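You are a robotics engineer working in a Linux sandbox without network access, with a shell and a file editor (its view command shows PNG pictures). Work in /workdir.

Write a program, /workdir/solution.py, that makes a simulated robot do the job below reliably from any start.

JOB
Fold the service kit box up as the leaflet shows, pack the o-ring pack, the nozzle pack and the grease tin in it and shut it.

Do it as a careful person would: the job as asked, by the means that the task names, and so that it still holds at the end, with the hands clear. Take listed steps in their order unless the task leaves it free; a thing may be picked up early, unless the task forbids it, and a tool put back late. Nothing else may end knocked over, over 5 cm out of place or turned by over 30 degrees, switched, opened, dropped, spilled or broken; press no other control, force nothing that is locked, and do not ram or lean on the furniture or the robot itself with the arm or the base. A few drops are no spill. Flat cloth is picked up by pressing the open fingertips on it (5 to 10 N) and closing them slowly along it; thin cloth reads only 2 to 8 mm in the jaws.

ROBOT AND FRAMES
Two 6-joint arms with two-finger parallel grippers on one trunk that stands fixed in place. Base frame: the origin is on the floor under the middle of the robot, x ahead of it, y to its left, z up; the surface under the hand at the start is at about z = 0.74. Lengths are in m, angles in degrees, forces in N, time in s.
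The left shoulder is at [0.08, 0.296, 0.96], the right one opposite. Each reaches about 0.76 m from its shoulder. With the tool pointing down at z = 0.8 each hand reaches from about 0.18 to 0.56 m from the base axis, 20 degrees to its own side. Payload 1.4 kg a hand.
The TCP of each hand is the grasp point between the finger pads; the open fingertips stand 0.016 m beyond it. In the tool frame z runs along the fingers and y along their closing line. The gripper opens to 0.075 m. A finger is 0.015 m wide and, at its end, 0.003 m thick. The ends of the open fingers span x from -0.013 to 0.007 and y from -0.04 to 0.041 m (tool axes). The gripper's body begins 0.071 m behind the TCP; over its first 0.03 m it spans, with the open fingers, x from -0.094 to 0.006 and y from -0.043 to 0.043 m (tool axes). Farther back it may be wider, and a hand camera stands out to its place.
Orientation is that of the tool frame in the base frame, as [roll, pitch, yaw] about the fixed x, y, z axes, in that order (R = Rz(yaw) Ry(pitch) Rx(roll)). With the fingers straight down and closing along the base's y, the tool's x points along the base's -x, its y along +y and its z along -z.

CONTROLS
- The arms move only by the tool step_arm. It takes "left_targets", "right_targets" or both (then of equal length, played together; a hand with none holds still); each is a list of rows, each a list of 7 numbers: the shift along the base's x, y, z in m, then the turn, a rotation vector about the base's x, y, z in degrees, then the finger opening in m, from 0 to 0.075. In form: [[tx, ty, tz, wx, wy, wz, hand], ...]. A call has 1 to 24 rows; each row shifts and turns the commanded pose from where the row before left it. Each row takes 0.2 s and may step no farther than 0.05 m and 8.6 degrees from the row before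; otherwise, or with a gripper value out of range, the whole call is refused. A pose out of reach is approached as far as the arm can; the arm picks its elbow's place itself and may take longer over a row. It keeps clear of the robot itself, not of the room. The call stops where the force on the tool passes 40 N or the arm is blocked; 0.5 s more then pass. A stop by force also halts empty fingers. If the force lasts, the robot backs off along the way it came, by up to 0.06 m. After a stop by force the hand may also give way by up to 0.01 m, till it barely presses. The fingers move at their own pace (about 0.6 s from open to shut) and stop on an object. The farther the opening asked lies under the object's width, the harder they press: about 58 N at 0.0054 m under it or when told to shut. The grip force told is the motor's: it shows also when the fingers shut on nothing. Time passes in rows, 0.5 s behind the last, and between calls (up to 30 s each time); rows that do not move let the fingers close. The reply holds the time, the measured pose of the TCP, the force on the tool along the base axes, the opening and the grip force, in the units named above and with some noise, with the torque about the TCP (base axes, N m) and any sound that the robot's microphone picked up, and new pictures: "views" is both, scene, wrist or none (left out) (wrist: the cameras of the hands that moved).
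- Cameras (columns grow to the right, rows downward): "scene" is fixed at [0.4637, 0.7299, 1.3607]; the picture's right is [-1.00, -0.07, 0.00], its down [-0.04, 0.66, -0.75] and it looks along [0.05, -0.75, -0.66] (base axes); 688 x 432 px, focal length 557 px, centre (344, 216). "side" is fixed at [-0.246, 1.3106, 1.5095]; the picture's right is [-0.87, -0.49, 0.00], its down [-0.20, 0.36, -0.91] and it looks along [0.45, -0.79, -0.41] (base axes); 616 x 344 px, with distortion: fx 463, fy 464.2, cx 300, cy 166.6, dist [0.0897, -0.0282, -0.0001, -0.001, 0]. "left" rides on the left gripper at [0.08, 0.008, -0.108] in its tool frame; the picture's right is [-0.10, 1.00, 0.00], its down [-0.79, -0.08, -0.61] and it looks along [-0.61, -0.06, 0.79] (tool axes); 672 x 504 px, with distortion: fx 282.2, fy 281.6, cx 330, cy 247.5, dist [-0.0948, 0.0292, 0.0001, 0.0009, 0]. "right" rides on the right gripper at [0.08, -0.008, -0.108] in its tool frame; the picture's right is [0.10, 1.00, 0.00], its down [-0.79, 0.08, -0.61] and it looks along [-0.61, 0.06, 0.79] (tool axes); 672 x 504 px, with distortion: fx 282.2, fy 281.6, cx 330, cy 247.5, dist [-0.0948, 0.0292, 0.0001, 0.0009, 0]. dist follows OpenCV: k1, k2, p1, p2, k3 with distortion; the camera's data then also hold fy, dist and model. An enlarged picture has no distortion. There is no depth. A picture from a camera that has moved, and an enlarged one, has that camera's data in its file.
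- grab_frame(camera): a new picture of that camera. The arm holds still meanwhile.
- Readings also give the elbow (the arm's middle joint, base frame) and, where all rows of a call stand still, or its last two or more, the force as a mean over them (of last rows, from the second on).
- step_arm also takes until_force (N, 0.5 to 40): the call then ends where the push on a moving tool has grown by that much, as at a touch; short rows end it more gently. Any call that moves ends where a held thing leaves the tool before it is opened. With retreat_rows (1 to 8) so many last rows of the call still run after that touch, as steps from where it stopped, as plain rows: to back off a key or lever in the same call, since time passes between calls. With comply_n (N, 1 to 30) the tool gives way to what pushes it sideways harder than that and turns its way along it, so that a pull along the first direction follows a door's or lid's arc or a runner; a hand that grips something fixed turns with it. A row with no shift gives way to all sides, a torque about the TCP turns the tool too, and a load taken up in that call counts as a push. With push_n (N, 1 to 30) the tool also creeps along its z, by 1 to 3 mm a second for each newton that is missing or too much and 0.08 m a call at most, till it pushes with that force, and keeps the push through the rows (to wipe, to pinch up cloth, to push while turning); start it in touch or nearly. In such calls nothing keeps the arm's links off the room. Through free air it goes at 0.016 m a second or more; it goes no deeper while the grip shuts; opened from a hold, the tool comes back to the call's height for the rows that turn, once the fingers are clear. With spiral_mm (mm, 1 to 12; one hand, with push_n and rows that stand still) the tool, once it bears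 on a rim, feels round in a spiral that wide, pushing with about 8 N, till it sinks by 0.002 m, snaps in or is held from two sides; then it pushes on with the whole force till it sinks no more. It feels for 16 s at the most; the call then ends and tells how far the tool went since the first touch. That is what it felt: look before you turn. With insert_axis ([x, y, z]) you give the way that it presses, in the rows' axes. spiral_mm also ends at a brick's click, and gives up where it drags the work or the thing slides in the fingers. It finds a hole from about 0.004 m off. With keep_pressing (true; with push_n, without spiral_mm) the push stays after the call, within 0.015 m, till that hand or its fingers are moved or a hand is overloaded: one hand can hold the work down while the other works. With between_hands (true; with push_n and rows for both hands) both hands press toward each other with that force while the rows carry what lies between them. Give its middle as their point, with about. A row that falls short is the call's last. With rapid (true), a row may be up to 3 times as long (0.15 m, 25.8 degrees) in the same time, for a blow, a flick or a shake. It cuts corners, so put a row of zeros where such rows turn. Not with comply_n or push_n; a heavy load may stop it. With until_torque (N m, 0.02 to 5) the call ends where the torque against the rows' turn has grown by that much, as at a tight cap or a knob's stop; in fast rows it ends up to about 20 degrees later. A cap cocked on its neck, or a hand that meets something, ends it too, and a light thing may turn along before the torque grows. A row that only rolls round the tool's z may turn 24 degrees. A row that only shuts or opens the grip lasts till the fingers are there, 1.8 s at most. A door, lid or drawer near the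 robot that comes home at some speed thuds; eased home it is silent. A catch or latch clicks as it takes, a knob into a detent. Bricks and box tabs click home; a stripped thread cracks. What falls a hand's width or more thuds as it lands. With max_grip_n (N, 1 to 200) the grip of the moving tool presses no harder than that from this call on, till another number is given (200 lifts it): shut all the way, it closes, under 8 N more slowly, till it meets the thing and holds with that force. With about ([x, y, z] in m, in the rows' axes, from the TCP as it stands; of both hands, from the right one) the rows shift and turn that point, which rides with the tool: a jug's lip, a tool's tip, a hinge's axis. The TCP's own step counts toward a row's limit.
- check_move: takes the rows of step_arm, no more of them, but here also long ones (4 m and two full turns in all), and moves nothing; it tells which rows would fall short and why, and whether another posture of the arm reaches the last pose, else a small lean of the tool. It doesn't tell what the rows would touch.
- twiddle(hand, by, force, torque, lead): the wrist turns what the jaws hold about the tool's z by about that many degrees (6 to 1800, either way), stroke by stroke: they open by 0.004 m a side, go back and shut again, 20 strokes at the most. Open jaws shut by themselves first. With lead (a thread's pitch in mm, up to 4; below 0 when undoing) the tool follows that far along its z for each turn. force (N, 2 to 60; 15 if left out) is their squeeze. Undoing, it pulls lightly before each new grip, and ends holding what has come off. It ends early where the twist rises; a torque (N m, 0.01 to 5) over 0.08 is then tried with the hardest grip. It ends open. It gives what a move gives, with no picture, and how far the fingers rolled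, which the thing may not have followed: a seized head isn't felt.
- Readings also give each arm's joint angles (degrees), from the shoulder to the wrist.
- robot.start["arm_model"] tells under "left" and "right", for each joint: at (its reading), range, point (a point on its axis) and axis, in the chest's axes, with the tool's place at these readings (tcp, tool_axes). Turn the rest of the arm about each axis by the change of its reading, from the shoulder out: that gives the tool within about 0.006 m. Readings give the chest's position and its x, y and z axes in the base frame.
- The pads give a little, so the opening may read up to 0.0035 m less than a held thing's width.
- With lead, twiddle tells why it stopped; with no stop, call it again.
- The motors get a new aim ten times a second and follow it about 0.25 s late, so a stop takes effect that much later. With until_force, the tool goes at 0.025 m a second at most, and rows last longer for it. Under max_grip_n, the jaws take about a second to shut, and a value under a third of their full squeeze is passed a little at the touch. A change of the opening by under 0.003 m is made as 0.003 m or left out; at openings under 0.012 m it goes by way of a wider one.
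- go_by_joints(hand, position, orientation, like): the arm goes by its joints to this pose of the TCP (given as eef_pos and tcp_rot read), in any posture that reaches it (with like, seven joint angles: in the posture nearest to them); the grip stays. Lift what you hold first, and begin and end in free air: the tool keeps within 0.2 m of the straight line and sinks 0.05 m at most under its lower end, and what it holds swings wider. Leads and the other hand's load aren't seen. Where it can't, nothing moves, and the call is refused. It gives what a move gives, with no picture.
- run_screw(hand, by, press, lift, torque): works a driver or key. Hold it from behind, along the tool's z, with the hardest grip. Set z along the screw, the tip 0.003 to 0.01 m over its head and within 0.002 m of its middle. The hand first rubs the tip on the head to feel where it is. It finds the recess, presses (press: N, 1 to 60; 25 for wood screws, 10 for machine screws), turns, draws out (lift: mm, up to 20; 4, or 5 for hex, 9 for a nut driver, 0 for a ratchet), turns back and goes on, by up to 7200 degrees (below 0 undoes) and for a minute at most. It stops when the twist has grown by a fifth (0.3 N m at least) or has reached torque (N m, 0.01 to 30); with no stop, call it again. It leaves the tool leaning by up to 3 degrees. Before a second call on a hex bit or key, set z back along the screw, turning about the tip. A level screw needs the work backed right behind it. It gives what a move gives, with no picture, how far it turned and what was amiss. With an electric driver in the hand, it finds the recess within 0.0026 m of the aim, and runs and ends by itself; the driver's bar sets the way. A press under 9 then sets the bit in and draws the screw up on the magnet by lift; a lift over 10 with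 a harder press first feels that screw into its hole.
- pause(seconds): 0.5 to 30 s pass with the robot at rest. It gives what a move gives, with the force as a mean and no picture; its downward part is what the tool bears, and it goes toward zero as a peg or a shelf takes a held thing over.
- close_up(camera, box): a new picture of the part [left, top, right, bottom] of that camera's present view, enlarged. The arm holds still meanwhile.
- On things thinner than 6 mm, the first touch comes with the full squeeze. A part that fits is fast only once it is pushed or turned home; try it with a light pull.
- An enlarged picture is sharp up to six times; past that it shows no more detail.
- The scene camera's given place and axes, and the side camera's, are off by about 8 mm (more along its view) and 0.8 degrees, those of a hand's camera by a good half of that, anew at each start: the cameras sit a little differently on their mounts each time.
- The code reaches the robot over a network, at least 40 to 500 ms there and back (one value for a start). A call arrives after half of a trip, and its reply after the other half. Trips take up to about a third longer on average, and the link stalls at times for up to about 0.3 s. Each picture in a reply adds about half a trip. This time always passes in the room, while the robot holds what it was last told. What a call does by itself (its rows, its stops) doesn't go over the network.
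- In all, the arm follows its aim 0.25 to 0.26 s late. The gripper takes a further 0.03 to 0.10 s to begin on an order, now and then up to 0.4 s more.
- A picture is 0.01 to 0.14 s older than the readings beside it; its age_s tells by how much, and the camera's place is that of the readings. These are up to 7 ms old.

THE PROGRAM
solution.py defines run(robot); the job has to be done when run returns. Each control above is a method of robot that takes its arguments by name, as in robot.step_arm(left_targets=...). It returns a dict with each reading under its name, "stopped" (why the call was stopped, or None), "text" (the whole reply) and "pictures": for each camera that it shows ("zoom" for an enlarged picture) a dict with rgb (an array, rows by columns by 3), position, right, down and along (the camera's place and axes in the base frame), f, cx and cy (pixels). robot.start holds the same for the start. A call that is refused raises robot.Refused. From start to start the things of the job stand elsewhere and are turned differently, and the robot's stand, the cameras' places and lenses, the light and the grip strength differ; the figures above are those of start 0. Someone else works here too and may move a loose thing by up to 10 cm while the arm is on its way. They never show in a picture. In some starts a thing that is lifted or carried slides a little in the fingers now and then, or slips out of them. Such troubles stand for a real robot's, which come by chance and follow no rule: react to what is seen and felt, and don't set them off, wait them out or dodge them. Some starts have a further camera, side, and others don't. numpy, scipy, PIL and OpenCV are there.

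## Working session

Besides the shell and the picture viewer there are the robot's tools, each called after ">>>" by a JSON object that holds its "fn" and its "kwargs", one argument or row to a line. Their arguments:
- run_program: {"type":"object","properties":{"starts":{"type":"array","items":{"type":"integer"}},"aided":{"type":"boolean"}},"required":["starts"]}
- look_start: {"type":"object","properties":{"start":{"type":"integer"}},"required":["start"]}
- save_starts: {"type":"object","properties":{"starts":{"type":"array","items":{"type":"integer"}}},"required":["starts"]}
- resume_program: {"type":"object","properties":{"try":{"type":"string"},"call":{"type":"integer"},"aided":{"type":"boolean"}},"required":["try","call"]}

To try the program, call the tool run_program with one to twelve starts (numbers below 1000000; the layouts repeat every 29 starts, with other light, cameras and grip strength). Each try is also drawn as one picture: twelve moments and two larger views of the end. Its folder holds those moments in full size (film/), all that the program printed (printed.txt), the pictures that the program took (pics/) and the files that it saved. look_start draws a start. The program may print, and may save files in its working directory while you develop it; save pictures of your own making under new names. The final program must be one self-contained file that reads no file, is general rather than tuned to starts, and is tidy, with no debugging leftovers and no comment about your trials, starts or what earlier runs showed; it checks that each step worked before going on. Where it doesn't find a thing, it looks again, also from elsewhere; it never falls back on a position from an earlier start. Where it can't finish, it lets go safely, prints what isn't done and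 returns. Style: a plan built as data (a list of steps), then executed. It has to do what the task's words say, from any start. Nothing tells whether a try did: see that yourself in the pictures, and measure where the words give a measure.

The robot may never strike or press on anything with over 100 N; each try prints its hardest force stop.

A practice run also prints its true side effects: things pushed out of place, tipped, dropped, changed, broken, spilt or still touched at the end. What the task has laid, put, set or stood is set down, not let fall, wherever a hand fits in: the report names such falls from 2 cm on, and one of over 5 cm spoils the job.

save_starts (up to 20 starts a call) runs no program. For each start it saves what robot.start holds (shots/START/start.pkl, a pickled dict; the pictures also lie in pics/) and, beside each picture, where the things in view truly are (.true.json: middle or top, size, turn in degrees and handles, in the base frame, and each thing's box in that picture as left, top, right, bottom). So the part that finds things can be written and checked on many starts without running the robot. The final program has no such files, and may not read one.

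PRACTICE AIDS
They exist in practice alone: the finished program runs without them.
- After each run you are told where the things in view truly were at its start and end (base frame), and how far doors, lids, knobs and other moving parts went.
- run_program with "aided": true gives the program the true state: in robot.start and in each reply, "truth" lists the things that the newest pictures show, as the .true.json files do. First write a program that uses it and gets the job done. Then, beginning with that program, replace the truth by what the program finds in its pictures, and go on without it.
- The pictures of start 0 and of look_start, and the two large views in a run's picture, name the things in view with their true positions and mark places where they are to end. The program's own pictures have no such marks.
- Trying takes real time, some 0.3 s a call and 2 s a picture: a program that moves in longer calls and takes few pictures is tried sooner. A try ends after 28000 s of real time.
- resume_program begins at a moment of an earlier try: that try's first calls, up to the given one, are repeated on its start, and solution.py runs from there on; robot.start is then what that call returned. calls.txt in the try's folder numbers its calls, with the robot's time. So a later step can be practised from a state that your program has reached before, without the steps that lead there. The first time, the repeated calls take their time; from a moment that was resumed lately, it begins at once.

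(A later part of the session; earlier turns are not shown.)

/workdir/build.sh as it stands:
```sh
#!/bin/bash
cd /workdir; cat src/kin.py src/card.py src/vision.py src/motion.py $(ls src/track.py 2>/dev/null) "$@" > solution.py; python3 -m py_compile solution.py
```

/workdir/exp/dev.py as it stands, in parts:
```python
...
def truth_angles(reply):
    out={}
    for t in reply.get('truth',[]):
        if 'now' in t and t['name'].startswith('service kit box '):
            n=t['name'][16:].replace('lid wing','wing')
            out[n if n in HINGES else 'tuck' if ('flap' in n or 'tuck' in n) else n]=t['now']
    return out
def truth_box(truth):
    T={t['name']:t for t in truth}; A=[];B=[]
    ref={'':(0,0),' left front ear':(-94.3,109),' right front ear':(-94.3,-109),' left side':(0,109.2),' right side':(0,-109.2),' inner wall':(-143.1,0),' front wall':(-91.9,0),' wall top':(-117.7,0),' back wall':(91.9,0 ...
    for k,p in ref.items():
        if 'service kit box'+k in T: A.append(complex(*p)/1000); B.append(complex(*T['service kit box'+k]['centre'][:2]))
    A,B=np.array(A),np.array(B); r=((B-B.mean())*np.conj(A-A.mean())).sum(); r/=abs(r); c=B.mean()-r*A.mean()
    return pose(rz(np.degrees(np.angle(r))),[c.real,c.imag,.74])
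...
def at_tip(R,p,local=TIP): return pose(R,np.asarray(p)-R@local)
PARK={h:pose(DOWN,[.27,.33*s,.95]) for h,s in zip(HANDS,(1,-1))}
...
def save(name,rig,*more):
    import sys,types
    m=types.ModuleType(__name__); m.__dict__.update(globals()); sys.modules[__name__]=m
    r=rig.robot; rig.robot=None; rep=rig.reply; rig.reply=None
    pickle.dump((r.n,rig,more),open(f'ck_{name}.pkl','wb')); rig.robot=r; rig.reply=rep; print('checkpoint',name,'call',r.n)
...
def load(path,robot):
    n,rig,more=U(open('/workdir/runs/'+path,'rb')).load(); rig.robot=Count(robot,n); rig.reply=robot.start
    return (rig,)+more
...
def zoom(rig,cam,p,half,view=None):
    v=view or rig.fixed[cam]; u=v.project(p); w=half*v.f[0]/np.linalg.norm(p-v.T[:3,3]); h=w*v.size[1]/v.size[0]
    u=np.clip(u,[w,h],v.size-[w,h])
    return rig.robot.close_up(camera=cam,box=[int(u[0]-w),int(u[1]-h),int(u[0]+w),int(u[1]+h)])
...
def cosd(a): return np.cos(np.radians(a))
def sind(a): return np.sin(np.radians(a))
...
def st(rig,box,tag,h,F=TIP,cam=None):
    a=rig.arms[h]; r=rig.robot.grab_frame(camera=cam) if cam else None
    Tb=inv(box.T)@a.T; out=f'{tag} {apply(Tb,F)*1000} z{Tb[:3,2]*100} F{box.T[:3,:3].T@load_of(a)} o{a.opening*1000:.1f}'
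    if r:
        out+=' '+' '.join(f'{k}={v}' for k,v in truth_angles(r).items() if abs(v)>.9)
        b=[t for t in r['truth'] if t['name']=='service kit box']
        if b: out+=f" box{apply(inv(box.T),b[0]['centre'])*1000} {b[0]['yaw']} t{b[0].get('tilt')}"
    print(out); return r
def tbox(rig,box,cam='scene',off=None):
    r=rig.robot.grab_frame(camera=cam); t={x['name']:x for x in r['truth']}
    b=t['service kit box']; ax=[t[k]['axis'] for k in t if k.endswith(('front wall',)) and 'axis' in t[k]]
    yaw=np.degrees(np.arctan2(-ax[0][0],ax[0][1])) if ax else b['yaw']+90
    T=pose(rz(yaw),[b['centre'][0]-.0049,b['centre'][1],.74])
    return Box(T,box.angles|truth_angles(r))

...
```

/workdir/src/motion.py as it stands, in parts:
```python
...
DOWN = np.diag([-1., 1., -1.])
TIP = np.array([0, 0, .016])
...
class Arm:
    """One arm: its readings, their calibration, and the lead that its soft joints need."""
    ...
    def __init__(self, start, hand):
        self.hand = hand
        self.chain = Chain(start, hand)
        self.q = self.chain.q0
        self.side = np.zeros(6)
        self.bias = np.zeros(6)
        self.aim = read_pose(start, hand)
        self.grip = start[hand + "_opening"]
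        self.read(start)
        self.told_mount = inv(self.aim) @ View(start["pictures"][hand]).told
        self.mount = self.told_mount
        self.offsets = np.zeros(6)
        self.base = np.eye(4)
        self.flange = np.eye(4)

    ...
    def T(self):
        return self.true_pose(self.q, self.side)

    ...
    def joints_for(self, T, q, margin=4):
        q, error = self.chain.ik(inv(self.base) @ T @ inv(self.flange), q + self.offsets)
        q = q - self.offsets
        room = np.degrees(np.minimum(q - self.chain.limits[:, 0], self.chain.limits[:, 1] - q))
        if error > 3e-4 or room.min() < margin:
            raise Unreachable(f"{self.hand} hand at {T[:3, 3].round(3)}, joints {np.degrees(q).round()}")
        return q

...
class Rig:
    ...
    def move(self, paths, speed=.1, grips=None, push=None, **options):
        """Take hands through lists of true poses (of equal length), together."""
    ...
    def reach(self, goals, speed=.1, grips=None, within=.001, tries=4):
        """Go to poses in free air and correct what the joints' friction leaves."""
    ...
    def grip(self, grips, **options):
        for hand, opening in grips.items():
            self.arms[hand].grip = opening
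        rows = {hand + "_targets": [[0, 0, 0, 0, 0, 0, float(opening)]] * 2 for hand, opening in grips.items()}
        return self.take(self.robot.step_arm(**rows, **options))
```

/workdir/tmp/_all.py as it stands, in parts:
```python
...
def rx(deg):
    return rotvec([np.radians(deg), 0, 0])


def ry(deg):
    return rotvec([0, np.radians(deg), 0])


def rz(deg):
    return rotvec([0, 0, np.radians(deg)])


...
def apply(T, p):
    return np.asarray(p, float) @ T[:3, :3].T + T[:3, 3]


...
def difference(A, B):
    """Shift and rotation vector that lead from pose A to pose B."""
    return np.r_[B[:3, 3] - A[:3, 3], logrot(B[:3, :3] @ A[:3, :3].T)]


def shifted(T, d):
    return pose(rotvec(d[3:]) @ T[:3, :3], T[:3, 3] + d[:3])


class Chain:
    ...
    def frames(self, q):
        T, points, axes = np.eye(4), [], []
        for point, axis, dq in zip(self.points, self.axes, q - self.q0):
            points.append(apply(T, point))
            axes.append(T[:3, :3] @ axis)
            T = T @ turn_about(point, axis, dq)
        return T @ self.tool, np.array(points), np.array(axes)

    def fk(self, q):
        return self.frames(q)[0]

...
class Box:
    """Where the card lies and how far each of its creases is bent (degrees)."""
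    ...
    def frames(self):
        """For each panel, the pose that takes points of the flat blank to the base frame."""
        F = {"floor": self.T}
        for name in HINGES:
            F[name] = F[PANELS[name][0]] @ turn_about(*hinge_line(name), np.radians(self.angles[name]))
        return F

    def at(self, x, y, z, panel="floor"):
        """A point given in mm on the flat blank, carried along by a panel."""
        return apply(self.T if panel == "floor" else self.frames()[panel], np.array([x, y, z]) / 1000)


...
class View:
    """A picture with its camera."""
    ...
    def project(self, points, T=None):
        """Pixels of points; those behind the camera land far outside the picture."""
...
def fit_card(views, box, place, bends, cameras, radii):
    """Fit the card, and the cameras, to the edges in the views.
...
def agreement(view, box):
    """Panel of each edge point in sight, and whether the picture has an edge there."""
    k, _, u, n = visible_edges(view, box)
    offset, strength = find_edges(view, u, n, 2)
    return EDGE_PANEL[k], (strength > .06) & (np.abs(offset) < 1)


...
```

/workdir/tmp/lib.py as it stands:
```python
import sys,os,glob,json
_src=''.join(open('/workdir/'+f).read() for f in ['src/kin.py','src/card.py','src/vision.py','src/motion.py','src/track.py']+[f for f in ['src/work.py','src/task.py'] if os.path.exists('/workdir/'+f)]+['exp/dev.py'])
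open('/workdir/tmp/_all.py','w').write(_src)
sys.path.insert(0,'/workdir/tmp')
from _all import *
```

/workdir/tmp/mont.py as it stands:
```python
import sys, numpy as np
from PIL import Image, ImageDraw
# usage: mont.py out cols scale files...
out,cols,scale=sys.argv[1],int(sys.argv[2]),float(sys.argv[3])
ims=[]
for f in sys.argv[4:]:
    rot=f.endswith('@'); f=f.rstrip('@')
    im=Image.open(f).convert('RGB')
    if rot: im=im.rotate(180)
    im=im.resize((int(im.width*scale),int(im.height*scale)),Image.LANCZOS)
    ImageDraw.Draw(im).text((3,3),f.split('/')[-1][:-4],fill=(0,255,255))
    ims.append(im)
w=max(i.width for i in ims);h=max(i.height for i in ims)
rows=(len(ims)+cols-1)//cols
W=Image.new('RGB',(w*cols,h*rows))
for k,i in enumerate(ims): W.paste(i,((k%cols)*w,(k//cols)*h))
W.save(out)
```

>>> {"fn": "resume_program", "kwargs": {
  "try": "015_start2",
  "call": 100,
  "aided": true
}}

```text
start 2: the program crashed; ended at 161 s after 25 calls; force stops 0; side effects: kit mailer left side is still touched; picture: runs/017_start2/film.png
truly, at the start (base frame, m): service kit box middle [0.372, -0.001, 0.741], turned -94.0 degrees; o-ring pack middle [0.488, 0.232, 0.749], turned -163.0 degrees; service kit box inside top [0.374, -0.001, 0.743], turned -94.0 degrees; nozzle pack middle [0.469, -0.18, 0.749], turned 25.0 degrees; grease tin middle [0.334, -0.26, 0.749], turned -130.0 degrees; service kit box right front ear middle [0.27, -0.103, 0.741], turned to -0.0 degrees (shut 90.0, open 0.0); service kit box left front ear middle [0.286, 0.115, 0.741], turned to -0.0 degrees (shut 90.0, open 0.0); service kit box right side middle [0.364, -0.11, 0.741], turned to 0.0 degrees (shut 90.0, open 0.0); service kit box left side middle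 [0.38, 0.108, 0.741], turned to 0.0 degrees (shut 90.0, open 0.0); service kit box front wall middle [0.281, 0.006, 0.741], turned to -0.0 degrees (shut 90.0, open 0.0); service kit box wall top middle [0.255, 0.008, 0.741], turned to -0.0 degrees (shut 90.0, open 0.0); service kit box inner wall middle [0.23, 0.01, 0.741], turned to 0.0 degrees (shut 90.0, open 0.0); service kit box left back ear middle [0.471, 0.101, 0.741], turned to 0.0 degrees (shut 90.0, open 0.0); service kit box right back ear middle [0.455, -0.116, 0.741], turned to 0.0 degrees (shut 90.0, open 0.0); service kit box back wall middle [0.464, -0.008, 0.741], turned to -0.0 degrees (shut 90.0, open 0.0); service kit box left lid wing middle [0.56, 0.084, 0.741], turned to 0.0 degrees (shut 90.0, open 0.0)
truly, at the end (base frame, m): service kit box middle [0.386, -0.014, 0.744], turned -109.0 degrees; o-ring pack middle [0.488, 0.232, 0.749], turned -163.0 degrees; service kit box inside top [0.388, -0.014, 0.746], turned -109.0 degrees; nozzle pack middle [0.454, -0.197, 0.749], turned 23.0 degrees; grease tin middle [0.334, -0.26, 0.749], turned -130.0 degrees; service kit box left side middle [0.412, 0.058, 0.764], turned to 118.2 degrees (shut 90.0, open 0.0); service kit box left front ear middle [0.322, 0.083, 0.763], turned to 13.6 degrees (shut 90.0, open 0.0); service kit box left back ear middle [0.498, 0.028, 0.762], turned to -0.1 degrees (shut 90.0, open 0.0); service kit box front wall middle [0.3, 0.017, 0.744], turned to -6.2 degrees (shut 90.0, open 0.0); service kit box back wall middle [0.473, -0.044, 0.742], turned to 0.8 degrees (shut 90.0, open 0.0); service kit box wall top middle [0.276, 0.025, 0.742], turned to 1.7 degrees (shut 90.0, open 0.0); service kit box inner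 wall middle [0.251, 0.034, 0.741], turned to 3.3 degrees (shut 90.0, open 0.0); service kit box right side middle [0.35, -0.117, 0.744], turned to 0.2 degrees (shut 90.0, open 0.0); service kit box left lid wing middle [0.59, 0.02, 0.742], turned to 0.1 degrees (shut 90.0, open 0.0); service kit box lid middle [0.555, -0.073, 0.742], turned to 0.3 degrees (shut 90.0, open 0.0); service kit box right front ear middle [0.261, -0.085, 0.746], turned to 0.0 degrees (shut 90.0, open 0.0)
truly, parts that move: service kit box right front ear turns from 90 (shut) to 0 (open) degrees: -0 at the start, -0 to -0 on the way, 0 at the end; service kit box left front ear turns from 90 (shut) to 0 (open) degrees: -0 at the start, -0 to 14.4 on the way, 13.6 at the end; service kit box right side turns from 90 (shut) to 0 (open) degrees: 0 at the start, 0 to 0.2 on the way, 0.2 at the end; service kit box left side turns from 90 (shut) to 0 (open) degrees: 0 at the start, 0 to 118.2 on the way, 118.2 at the end; service kit box front wall turns from 90 (shut) to 0 (open) degrees: -0 at the start, -6.3 to 0.1 on the way, -6.2 at the end; service kit box wall top turns from 90 (shut) to 0 (open) degrees: -0 at the start, -0 to 1.7 on the way, 1.7 at the end; service kit box inner wall turns from 90 (shut) to 0 (open) degrees: 0 at the start, 0 to 3.4 on the way, 3.3 at the end; service kit box left back ear turns from 90 (shut) to 0 (open) degrees: 0 at the start, -0.1 to 0 on the way, -0.1 at the end
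grip [-3.  98.3 13.2] z[ -0.6 -74.5 -66.7] F[ 0.2 -0.3 -0.6] o2.1 left side=41.6 left front ear=14.3 box[4.6 1.6 2. ] -108.0 t0
at70 [-2.2 92.1 16.2] z[ -0.5 -34.3 -93.9] F[ 0.  -0.1 -3.2] o2.1 left side=69.5 left front ear=14.3 box[3.7 1.2 2. ] -109.0 t0
   w [  3.7  -1.5  -3.   37.4  83.7 -30.3]
at90 [-1.5 86.3 17.4] z[  -0.9   -0.4 -100. ] F[ 0.4  0.  -2.7] o2.1 left side=89.2 left front ear=14.3 box[4.  0.3 2. ] -109.0 t0
   w [ -3.4   1.8  -3.1 -44.9 -89.9   8.8]
at100 [-2.  83.2 16.9] z[ -0.7  17.2 -98.5] F[ 0.2  0.1 -3. ] o2.1 left side=99.4 left front ear=14.2 box[4.  0.3 2. ] -109.0 t0
   w [ 0.7 -0.4 -2.9 11.8 11.7  4.9]
at110 [-2.7 80.5 17.7] z[ -1.5  32.5 -94.5] F[ 0.3  0.2 -3.6] o2.1 left side=108.3 left front ear=14.1 front wall=-3.3 inner wall=1.9 box[ 3.1 -0.   3. ] -109.0 t1
   w [ 1.9 -3.  -3.6 79.7 30.  20.6]
at120 [-3.1 77.2 18. ] z[ -1.8  48.3 -87.5] F[ 0.6  0.4 -3.8] o2.1 left side=118.1 left front ear=13.7 front wall=-6.3 wall top=1.7 inner wall=3.4 box[ 2.1 -0.3  4. ] -109.0 t1
   w [ -2.    1.2  -4.2  -9.6 -65.2 -16.5]
Traceback (most recent call last):
  File "solution.py", line 730, in run
    rig.move({'left':[G(x) for x in np.linspace(a,a1,4)[1:]]},.04,push={'left':np.array([0,0,-3.])}); a=a1
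    ~~~~~~~~^^^^^^^^^^^^^^^^^^^^^^^^^^^^^^^^^^^^^^^^^^^^^^^^^^^^^^^^^^^^^^^^^^^^^^^^^^^^^^^^^^^^^^^^
  File "solution.py", line 358, in move
    aims[hand], sides[hand] = self.arms[hand].aims_along(dense[hand], forces)
                              ~~~~~~~~~~~~~~~~~~~~~~~~~~^^^^^^^^^^^^^^^^^^^^^
  File "solution.py", line 308, in aims_along
    q = self.joints_for(T, q)
  File "solution.py", line 292, in joints_for
    raise Unreachable(f"{self.hand} hand at {T[:3, 3].round(3)}, joints {np.degrees(q).round()}")
<run_path>.Unreachable: left hand at [0.4 0.1 0.8], joints [ 46.  79.  32.  86. 123.  33.]
```

```bash
cd /workdir; cat > exp/e12.py <<'E'
def run(robot):
    rig,box=load('015_start2/ck_side.pkl',robot); L,R=rig.arms['left'],rig.arms['right']
    box=tbox(rig,box); B=box.T[:3,:3]
    rig.move({'right':[shifted(R.T,np.array([0,0,.06,0,0,0])),PARK['right']]},.1)
    def G(al,r=16,x=0,pitch=-25): 
        return at_tip(B@rx(al-90)@ry(pitch)@DOWN,box.at(x,86.5+r*cosd(al),1.5+r*sind(al)))
    a=42
    for a1,hold in ((115,0),(130,0),(145,0),(145,20)):
        rig.reach({'left':G(a,60)},grips={'left':.025}); rig.reach({'left':G(a,20)},.04); rig.grip({'left':0.})
        try:
            rig.move({'left':[G(x,20) for x in np.linspace(a,a1,8)[1:]]},.06,push={'left':np.array([0,0,-3.])})
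        except Unreachable as e: print(e); break
        if hold: rig.robot.pause(seconds=hold)
        st(rig,box,f'at{a1}','left',TIP,'left')
        rig.move({'left':[G(x,20) for x in np.linspace(a1,a1-40,6)[1:]]},.06)
        rig.grip({'left':.04}); rig.move({'left':[G(a1-40,80)]},.05); r=st(rig,box,'free','left',TIP,'left'); a=truth_angles(r)['left side']
        box=tbox(rig,box); B=box.T[:3,:3]
    save('side',rig,box)
E
./build.sh exp/dev.py exp/e12.py
```

```text
(no output)
```

>>> {"fn": "resume_program", "kwargs": {
  "try": "015_start2",
  "call": 100,
  "aided": true
}}

```text
start 2: the program ran to its end; ended at 253 s after 73 calls; force stops 0; side effects: none; picture: runs/018_start2/film.png
truly, at the start (base frame, m): service kit box middle [0.372, -0.001, 0.741], turned -94.0 degrees; o-ring pack middle [0.488, 0.232, 0.749], turned -163.0 degrees; service kit box inside top [0.374, -0.001, 0.743], turned -94.0 degrees; nozzle pack middle [0.469, -0.18, 0.749], turned 25.0 degrees; grease tin middle [0.334, -0.26, 0.749], turned -130.0 degrees; service kit box right front ear middle [0.27, -0.103, 0.741], turned to -0.0 degrees (shut 90.0, open 0.0); service kit box left front ear middle [0.286, 0.115, 0.741], turned to -0.0 degrees (shut 90.0, open 0.0); service kit box right side middle [0.364, -0.11, 0.741], turned to 0.0 degrees (shut 90.0, open 0.0); service kit box left side middle [0.38, 0.108, 0.741], turned to 0.0 degrees (shut 90.0, open 0.0); service kit box front wall middle [0.281, 0.006, 0.741], turned to -0.0 degrees (shut 90.0, open 0.0); service kit box wall top middle [0.255, 0.008, 0.741], turned to -0.0 degrees (shut 90.0, open 0.0); service kit box inner wall middle [0.23, 0.01, 0.741], turned to 0.0 degrees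 (shut 90.0, open 0.0); service kit box left back ear middle [0.471, 0.101, 0.741], turned to 0.0 degrees (shut 90.0, open 0.0); service kit box right back ear middle [0.455, -0.116, 0.741], turned to 0.0 degrees (shut 90.0, open 0.0); service kit box back wall middle [0.464, -0.008, 0.741], turned to -0.0 degrees (shut 90.0, open 0.0); service kit box left lid wing middle [0.56, 0.084, 0.741], turned to 0.0 degrees (shut 90.0, open 0.0)
truly, at the end (base frame, m): service kit box middle [0.389, -0.006, 0.742], turned -109.0 degrees; o-ring pack middle [0.488, 0.232, 0.749], turned -163.0 degrees; service kit box inside top [0.391, -0.006, 0.743], turned -109.0 degrees; nozzle pack middle [0.45, -0.202, 0.749], turned 24.0 degrees; grease tin middle [0.334, -0.26, 0.749], turned -130.0 degrees; service kit box left side middle [0.417, 0.078, 0.764], turned to 85.6 degrees (shut 90.0, open 0.0); service kit box left front ear middle [0.328, 0.109, 0.764], turned to -2.0 degrees (shut 90.0, open 0.0); service kit box left back ear middle [0.504, 0.05, 0.764], turned to -2.9 degrees (shut 90.0, open 0.0); service kit box front wall middle [0.302, 0.024, 0.742], turned to 0.3 degrees (shut 90.0, open 0.0); service kit box back wall middle [0.476, -0.035, 0.742], turned to -0.1 degrees (shut 90.0, open 0.0); service kit box wall top middle [0.278, 0.032, 0.742], turned to 0.6 degrees (shut 90.0, open 0.0); service kit box inner wall middle [0.254, 0.04, 0.743], turned to 0.9 degrees (shut 90.0, open 0.0); service kit box right side middle [0.354, -0.109, 0.742], turned to 0.7 degrees (shut 90.0, open 0.0); service kit box right front ear middle [0.265, -0.079, 0.742], turned to 0.3 degrees (shut 90.0, open 0.0); service kit box left lid wing middle [0.592, 0.03, 0.742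], turned to 0.0 degrees (shut 90.0, open 0.0); service kit box right back ear middle [0.441, -0.138, 0.742], turned to 0.9 degrees (shut 90.0, open 0.0)
truly, parts that move: service kit box right front ear turns from 90 (shut) to 0 (open) degrees: -0 at the start, -0 to 0.3 on the way, 0.3 at the end; service kit box left front ear turns from 90 (shut) to 0 (open) degrees: -0 at the start, -16.2 to 14.4 on the way, -2 at the end; service kit box right side turns from 90 (shut) to 0 (open) degrees: 0 at the start, 0 to 0.7 on the way, 0.7 at the end; service kit box left side turns from 90 (shut) to 0 (open) degrees: 0 at the start, 0 to 143.3 on the way, 85.6 at the end; service kit box front wall turns from 90 (shut) to 0 (open) degrees: -0 at the start, -4.8 to 0.5 on the way, 0.3 at the end; service kit box wall top turns from 90 (shut) to 0 (open) degrees: -0 at the start, -0 to 1.3 on the way, 0.6 at the end; service kit box inner wall turns from 90 (shut) to 0 (open) degrees: 0 at the start, 0 to 2.8 on the way, 0.9 at the end; service kit box left back ear turns from 90 (shut) to 0 (open) degrees: 0 at the start, -15.2 to 0 on the way, -2.9 at the end
at115 [ 1.9 71.5 22.2] z[ 42.5  35.4 -83.3] F[ 0.7  1.1 -4.1] o2.1 left side=112.9 left front ear=14.1 front wall=-4.8 wall top=1.3 inner wall=2.8 box[ 1.5 -4.8  4. ] -110.0 t1
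free [ -0.3 109.   79.4] z[ 42.  -23.2 -87.7] F[ 0.5 -0.5 -0.5] o40.0 left side=58.1 left front ear=13.6 wall top=1.2 inner wall=1.4 box[1.5 4.7 2. ] -109.0 t0
at130 [-1.2 68.2 13. ] z[ 42.5  56.3 -70.9] F[ 0.   1.1 -2.6] o2.1 left side=128.6 box[ 8.8 -7.6  1. ] -110.0 t0
free [-0.6 86.4 82.8] z[ 42.2   0.2 -90.7] F[ 0.5 -0.1 -0.8] o40.0 left side=67.3 left front ear=7.9 box[5.9 4.1 2. ] -109.0 t0
at145 [ 0.7 62.  13.4] z[ 42.3  71.9 -55.2] F[ 0.5  2.2 -3.8] o2.3 left side=141.2 left front ear=-7.7 left back ear=-8.1 inner wall=1.0 right back ear=1.1 box[ 9.1 -8.5  2. ] -109.0 t0
free [-0.6 65.9 79.5] z[ 42.1  23.6 -87.6] F[ 0.3 -0.  -0.4] o40.0 left side=76.2 left front ear=-1.9 left back ear=-1.1 inner wall=1.0 box[ 6.5 -1.   2. ] -109.0 t0
at145 [ 1.9 64.7 14.2] z[ 42.2  72.5 -54.4] F[ 0.1  1.4 -3.6] o2.3 left side=143.3 left front ear=-16.2 left back ear=-15.2 right back ear=1.0 box[ 6.6 -4.1  2. ] -109.0 t0
free [-1.8 65.5 80.1] z[ 42.1  23.6 -87.6] F[ 0.6  0.2 -1.1] o40.0 left side=85.6 left front ear=-2.0 left back ear=-2.9 box[2.4 5.  2. ] -109.0 t0
checkpoint side call 173
```

```bash
cd /workdir/tmp; cat > lay.py <<'E'
from lib import *
import pickle
tiles=[]
for k in range(20):
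    s=pickle.load(open(f'../shots/{k}/start.pkl','rb')); v=View(s['pictures']['scene'])
    xs=np.arange(.95,0.05,-.003); ys=np.arange(.5,-.55,-.003)
    P=np.stack(np.broadcast_arrays(xs[:,None],ys[None,:],.74),-1); u=v.project(P).astype(np.float32)
    im=cv2.remap(v.rgb[...,::-1].copy(),u[...,0],u[...,1],cv2.INTER_LINEAR)
    px=lambda x,y:(int((.5-y)/.003),int((.95-x)/.003))
    for x in (.2,.4,.6,.8): cv2.line(im,px(x,.5),px(x,-.55),(0,255,255),1)
    for y in (-.3,0,.3): cv2.line(im,px(.95,y),px(.05,y),(0,255,255),1)
    cv2.putText(im,str(k),(5,20),0,.7,(0,255,0),2); tiles.append(im)
cv2.imwrite('a.png',np.vstack([np.hstack(tiles[i:i+5]) for i in range(0,20,5)]))
E
python3 lay.py
```

```text
(no output)
```

View /workdir/tmp/a.png

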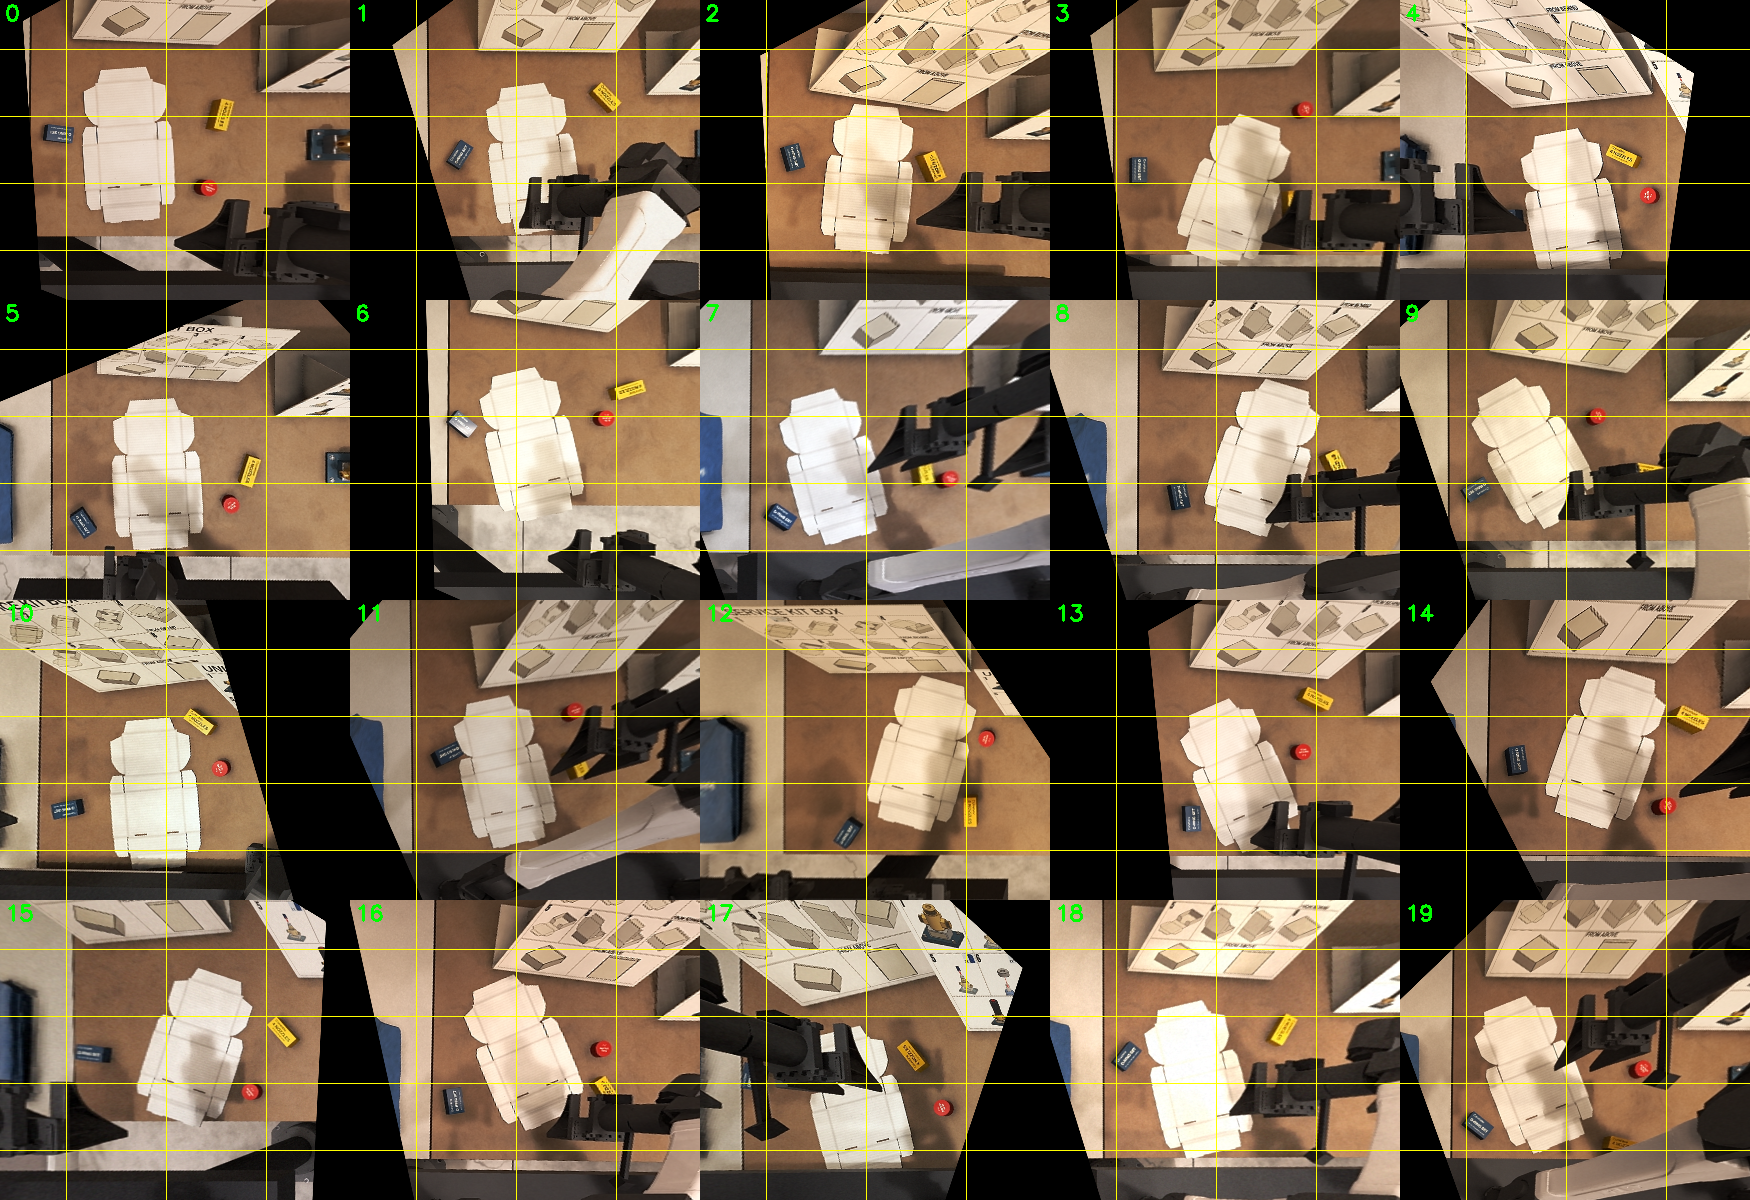

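```bash
cd /workdir/tmp; cat > env.py <<'E'
from lib import *
s=pickle.load(open('../shots/2/start.pkl','rb')); a=Arm(s,'left')
print(a.chain.frames(np.radians([0,0,90,0,90,0]))[1]*1000, a.chain.fk(np.radians([0,0,90,0,90,0]))[:3,3]*1000)
for z in (.745,.79,.9):
  for lean in (0,40):
    out=f'z{z} lean{lean}: '
    for d in (.15,.2,.25,.3,.35,.4,.45,.5,.55,.6,.65,.7,.75):
        ok=[]
        for p in range(-60,125,5):
            T=at_tip(ry(-p)@rx(lean)@DOWN,[.06+d,.3,z])
            try: a.joints_for(T,np.radians([0,30,70,50,90,0])); ok.append(p)
            except Unreachable: pass
        out+=f' {d}:{(ok[0],ok[-1]) if ok else None}'
    print(out)
E
python3 env.py
```

```text
[[  60.   300.   919.1]
 [  79.9  300.   960. ]
 [  80.   300.  1224. ]
 [ 325.   300.1 1284. ]
 [ 399.   300.2 1323.4]
 [ 434.3  300.2 1283.9]] [ 565.3  300.2 1239.9]
z0.745 lean0:  0.15:(-60, 15) 0.2:(-55, 25) 0.25:(-45, 35) 0.3:(-35, 50) 0.35:(-25, 60) 0.4:(-15, 65) 0.45:(-5, 70) 0.5:(5, 75) 0.55:(15, 80) 0.6:(25, 85) 0.65:(40, 95) 0.7:(50, 110) 0.75:(70, 95)
z0.745 lean40:  0.15:(-60, 55) 0.2:(-55, 70) 0.25:(-40, 80) 0.3:(-30, 70) 0.35:(-20, 70) 0.4:(-10, 75) 0.45:(0, 75) 0.5:(10, 80) 0.55:(25, 85) 0.6:(35, 95) 0.65:(50, 105) 0.7:(75, 95) 0.75:None
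z0.79 lean0:  0.15:(-60, 20) 0.2:(-50, 30) 0.25:(-40, 40) 0.3:(-30, 50) 0.35:(-20, 65) 0.4:(-15, 65) 0.45:(-5, 70) 0.5:(5, 75) 0.55:(15, 80) 0.6:(30, 85) 0.65:(40, 95) 0.7:(50, 105) 0.75:(70, 105)
z0.79 lean40:  0.15:(-60, 55) 0.2:(-50, 70) 0.25:(-35, 80) 0.3:(-25, 75) 0.35:(-20, 75) 0.4:(-10, 75) 0.45:(0, 80) 0.5:(10, 85) 0.55:(25, 90) 0.6:(40, 95) 0.65:(50, 105) 0.7:(70, 105) 0.75:None
z0.9 lean0:  0.15:(-35, 45) 0.2:(-30, 60) 0.25:(-20, 60) 0.3:(-15, 65) 0.35:(-10, 75) 0.4:(0, 80) 0.45:(5, 85) 0.5:(15, 85) 0.55:(25, 90) 0.6:(35, 95) 0.65:(45, 100) 0.7:(55, 110) 0.75:(70, 120)
z0.9 lean40:  0.15:(-30, 55) 0.2:(-20, 70) 0.25:(-15, 80) 0.3:(-10, 85) 0.35:(-5, 85) 0.4:(5, 85) 0.45:(10, 90) 0.5:(20, 90) 0.55:(30, 95) 0.6:(45, 100) 0.65:(55, 110) 0.7:(70, 120) 0.75:None
```

```bash
cd /workdir; ls shots/*/pics/000_side.png; python3 tmp/mont.py tmp/a.png 2 1 shots/0/pics/000_side.png shots/5/pics/000_scene.png shots/15/pics/000_scene.png shots/10/pics/000_scene.png
```

```text
shots/0/pics/000_side.png
shots/1/pics/000_side.png
shots/10/pics/000_side.png
shots/11/pics/000_side.png
shots/12/pics/000_side.png
shots/13/pics/000_side.png
shots/14/pics/000_side.png
shots/15/pics/000_side.png
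shots/16/pics/000_side.png
shots/17/pics/000_side.png
shots/18/pics/000_side.png
shots/19/pics/000_side.png
shots/2/pics/000_side.png
shots/3/pics/000_side.png
shots/4/pics/000_side.png
shots/5/pics/000_side.png
shots/6/pics/000_side.png
shots/7/pics/000_side.png
shots/8/pics/000_side.png
shots/9/pics/000_side.png
```

View /workdir/tmp/a.png

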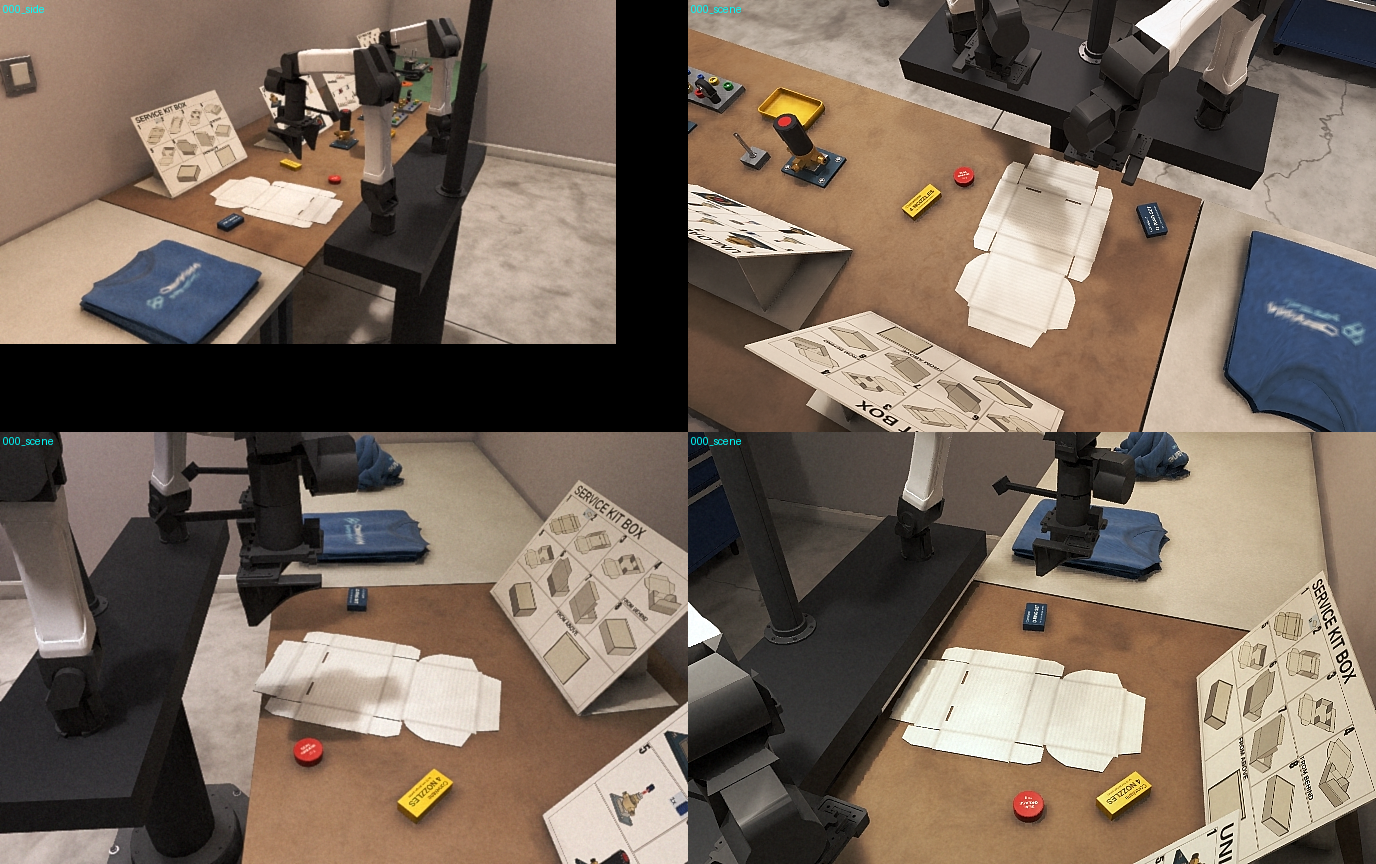

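```bash
cd /workdir; cat > exp/e13.py <<'E'
def run(robot):
    rig,box=load('010_start2/ck_cal.pkl',robot); L,R=rig.arms['left'],rig.arms['right']
    log=[]
    r=rig.robot.grab_frame(camera='scene'); log.append(('flat',r['pictures']['scene'],None,None,None))
    for yaw,op in ((0,.075),(0,0.),(-90,.075),(-90,0.)):
        rig.reach({'left':at_tip(rz(yaw)@DOWN,[.36,.05,.78])},grips={'left':op})
        rig.grip({'left':op})
        r=zoom(rig,'scene',apply(L.T,[0,0,-.1]),.25); log.append(((yaw,op),r['pictures']['zoom'],L.q,L.T,L.opening))
        r=rig.robot.grab_frame(camera='left'); log.append(((yaw,op),r['pictures']['left'],L.q,L.T,L.opening))
    pickle.dump((log,box.T,L.mount),open('log.pkl','wb'))
    rig.move({'left':[at_tip(rz(-90)@DOWN,[.3,.02,.78])]})
    for z in (.75,.80,.85):
      for x in (.22,.2,.18,.16,.14):
        d=difference(L.aim,at_tip(rz(-90)@DOWN,[x,.02,z]))
        t=robot.check_move(left_targets=[[*map(float,d[:3]),*map(float,np.degrees(d[3:])),0.]])['text']
        print(x,z,t[:150].replace('\n',' '))
        if 'short' in t and 'no row' not in t: break
E
./build.sh exp/dev.py exp/e13.py
```

```text
(no output)
```

>>> {"fn": "resume_program", "kwargs": {
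  "try": "010_start2",
  "call": 33
}}

```text
start 2: the program ran to its end; ended at 80 s after 35 calls; force stops 0; side effects: none; picture: runs/019_start2/film.png
truly, at the start (base frame, m): service kit box middle [0.372, -0.001, 0.741], turned -94.0 degrees; o-ring pack middle [0.488, 0.232, 0.749], turned -163.0 degrees; service kit box inside top [0.374, -0.001, 0.743], turned -94.0 degrees; nozzle pack middle [0.469, -0.18, 0.749], turned 25.0 degrees; grease tin middle [0.334, -0.26, 0.749], turned -130.0 degrees; service kit box right front ear middle [0.27, -0.103, 0.741], turned to -0.0 degrees (shut 90.0, open 0.0); service kit box left front ear middle [0.286, 0.115, 0.741], turned to -0.0 degrees (shut 90.0, open 0.0); service kit box right side middle [0.364, -0.11, 0.741], turned to 0.0 degrees (shut 90.0, open 0.0); service kit box left side middle [0.38, 0.108, 0.741], turned to 0.0 degrees (shut 90.0, open 0.0); service kit box front wall middle [0.281, 0.006, 0.741], turned to -0.0 degrees (shut 90.0, open 0.0); service kit box wall top middle [0.255, 0.008, 0.741], turned to -0.0 degrees (shut 90.0, open 0.0); service kit box inner wall middle [0.23, 0.01, 0.741], turned to 0.0 degrees (shut 90.0, open 0.0); service kit box left back ear middle [0.471, 0.101, 0.741], turned to 0.0 degrees (shut 90.0, open 0.0); service kit box right back ear middle [0.455, -0.116, 0.741], turned to 0.0 degrees (shut 90.0, open 0.0); service kit box back wall middle [0.464, -0.008, 0.741], turned to -0.0 degrees (shut 90.0, open 0.0); service kit box left lid wing middle [0.56, 0.084, 0.741], turned to 0.0 degrees (shut 90.0, open 0.0)
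truly, at the end (base frame, m): service kit box middle [0.372, -0.001, 0.741], turned -94.0 degrees; o-ring pack middle [0.488, 0.232, 0.749], turned -163.0 degrees; service kit box inside top [0.374, -0.001, 0.743], turned -94.0 degrees; nozzle pack middle [0.469, -0.18, 0.749], turned 25.0 degrees; grease tin middle [0.334, -0.26, 0.749], turned -130.0 degrees; service kit box front wall middle [0.281, 0.006, 0.741], turned to -0.0 degrees (shut 90.0, open 0.0); service kit box wall top middle [0.255, 0.008, 0.741], turned to -0.0 degrees (shut 90.0, open 0.0); service kit box inner wall middle [0.23, 0.01, 0.741], turned to 0.0 degrees (shut 90.0, open 0.0); service kit box left front ear middle [0.286, 0.115, 0.741], turned to -0.0 degrees (shut 90.0, open 0.0); service kit box left side middle [0.38, 0.108, 0.741], turned to 0.0 degrees (shut 90.0, open 0.0); service kit box right front ear middle [0.27, -0.103, 0.741], turned to -0.0 degrees (shut 90.0, open 0.0); service kit box right side middle [0.364, -0.11, 0.741], turned to 0.0 degrees (shut 90.0, open 0.0); service kit box back wall middle [0.464, -0.008, 0.741], turned to -0.0 degrees (shut 90.0, open 0.0); service kit box left back ear middle [0.471, 0.101, 0.741], turned to 0.0 degrees (shut 90.0, open 0.0); service kit box right back ear middle [0.455, -0.116, 0.741], turned to 0.0 degrees (shut 90.0, open 0.0); service kit box lid middle [0.55, -0.014, 0.741], turned to 0.0 degrees (shut 90.0, open 0.0)
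truly, parts that move: service kit box right front ear turns from 90 (shut) to 0 (open) degrees: -0 at the start, -0 to -0 on the way, -0 at the end; service kit box left front ear turns from 90 (shut) to 0 (open) degrees: -0 at the start, -0 to -0 on the way, -0 at the end; service kit box right side turns from 90 (shut) to 0 (open) degrees: 0 at the start, 0 to 0 on the way, 0 at the end; service kit box left side turns from 90 (shut) to 0 (open) degrees: 0 at the start, 0 to 0 on the way, 0 at the end; service kit box front wall turns from 90 (shut) to 0 (open) degrees: -0 at the start, -0 to -0 on the way, -0 at the end; service kit box wall top turns from 90 (shut) to 0 (open) degrees: -0 at the start, -0 to -0 on the way, -0 at the end; service kit box inner wall turns from 90 (shut) to 0 (open) degrees: 0 at the start, 0 to 0 on the way, 0 at the end; service kit box left back ear turns from 90 (shut) to 0 (open) degrees: 0 at the start, 0 to 0 on the way, 0 at the end
0.22 0.75 every row is in reach
0.2 0.75 left hand would fall short: row 1 (row 1: the arm would meet the robot's body; short by 0.009 m and 0.0 degrees; no clear posture reaches the last pos
0.22 0.8 every row is in reach
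0.2 0.8 every row is in reach
0.18 0.8 left hand would fall short: row 1 (row 1: the arm would meet the robot's body; short by 0.004 m and 0.0 degrees; no clear posture reaches the last pos
0.22 0.85 every row is in reach
0.2 0.85 every row is in reach
0.18 0.85 every row is in reach
0.16 0.85 left hand would fall short: row 1 (row 1: the arm would meet the robot's body; short by 0.008 m and 0.0 degrees; no clear posture reaches the last pos
```

```bash
cd /workdir/tmp; cat > lay2.py <<'E'
from lib import *
tiles=[]
for k in (2,3,4,10,11,13,16,17,18,19):
    s=pickle.load(open(f'../shots/{k}/start.pkl','rb')); v=View(s['pictures']['scene'])
    tr=json.load(open(f'../shots/{k}/pics/000_scene.true.json')); tr=tr if isinstance(tr,list) else tr['things']
    box=Box(truth_box(tr)); fit_card([v],box,np.zeros(6),{},[[.015]*3+[.02]*3],[.03,.02,.012,.006,.003,.002])
    xs=np.arange(.8,0.5,-.0015); ys=np.arange(.25,-.25,-.0015)
    P=np.stack(np.broadcast_arrays(xs[:,None],ys[None,:],.74),-1); u=v.project(P).astype(np.float32)
    im=cv2.remap(v.rgb[...,::-1].copy(),u[...,0],u[...,1],cv2.INTER_LINEAR)
    px=lambda x,y:(int((.25-y)/.0015),int((.8-x)/.0015))
    for x in (.63,.7): cv2.line(im,px(x,.07),px(x,-.07),(0,255,0),1)
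    cv2.putText(im,f'{k} {agreement(v,box)[1].mean():.2f}',(5,20),0,.7,(0,255,0),2); tiles.append(im)
top=np.vstack([np.hstack(tiles[i:i+5]) for i in range(0,10,5)])
cv2.imwrite('a.png',top)
E
python3 lay2.py; cd ..; python3 tmp/mont.py tmp/b.png 4 0.62 $(ls runs/019_start2/pics/*zoom.png) $(ls runs/019_start2/pics/*left.png | tail -4)
```

```text
(no output)
```

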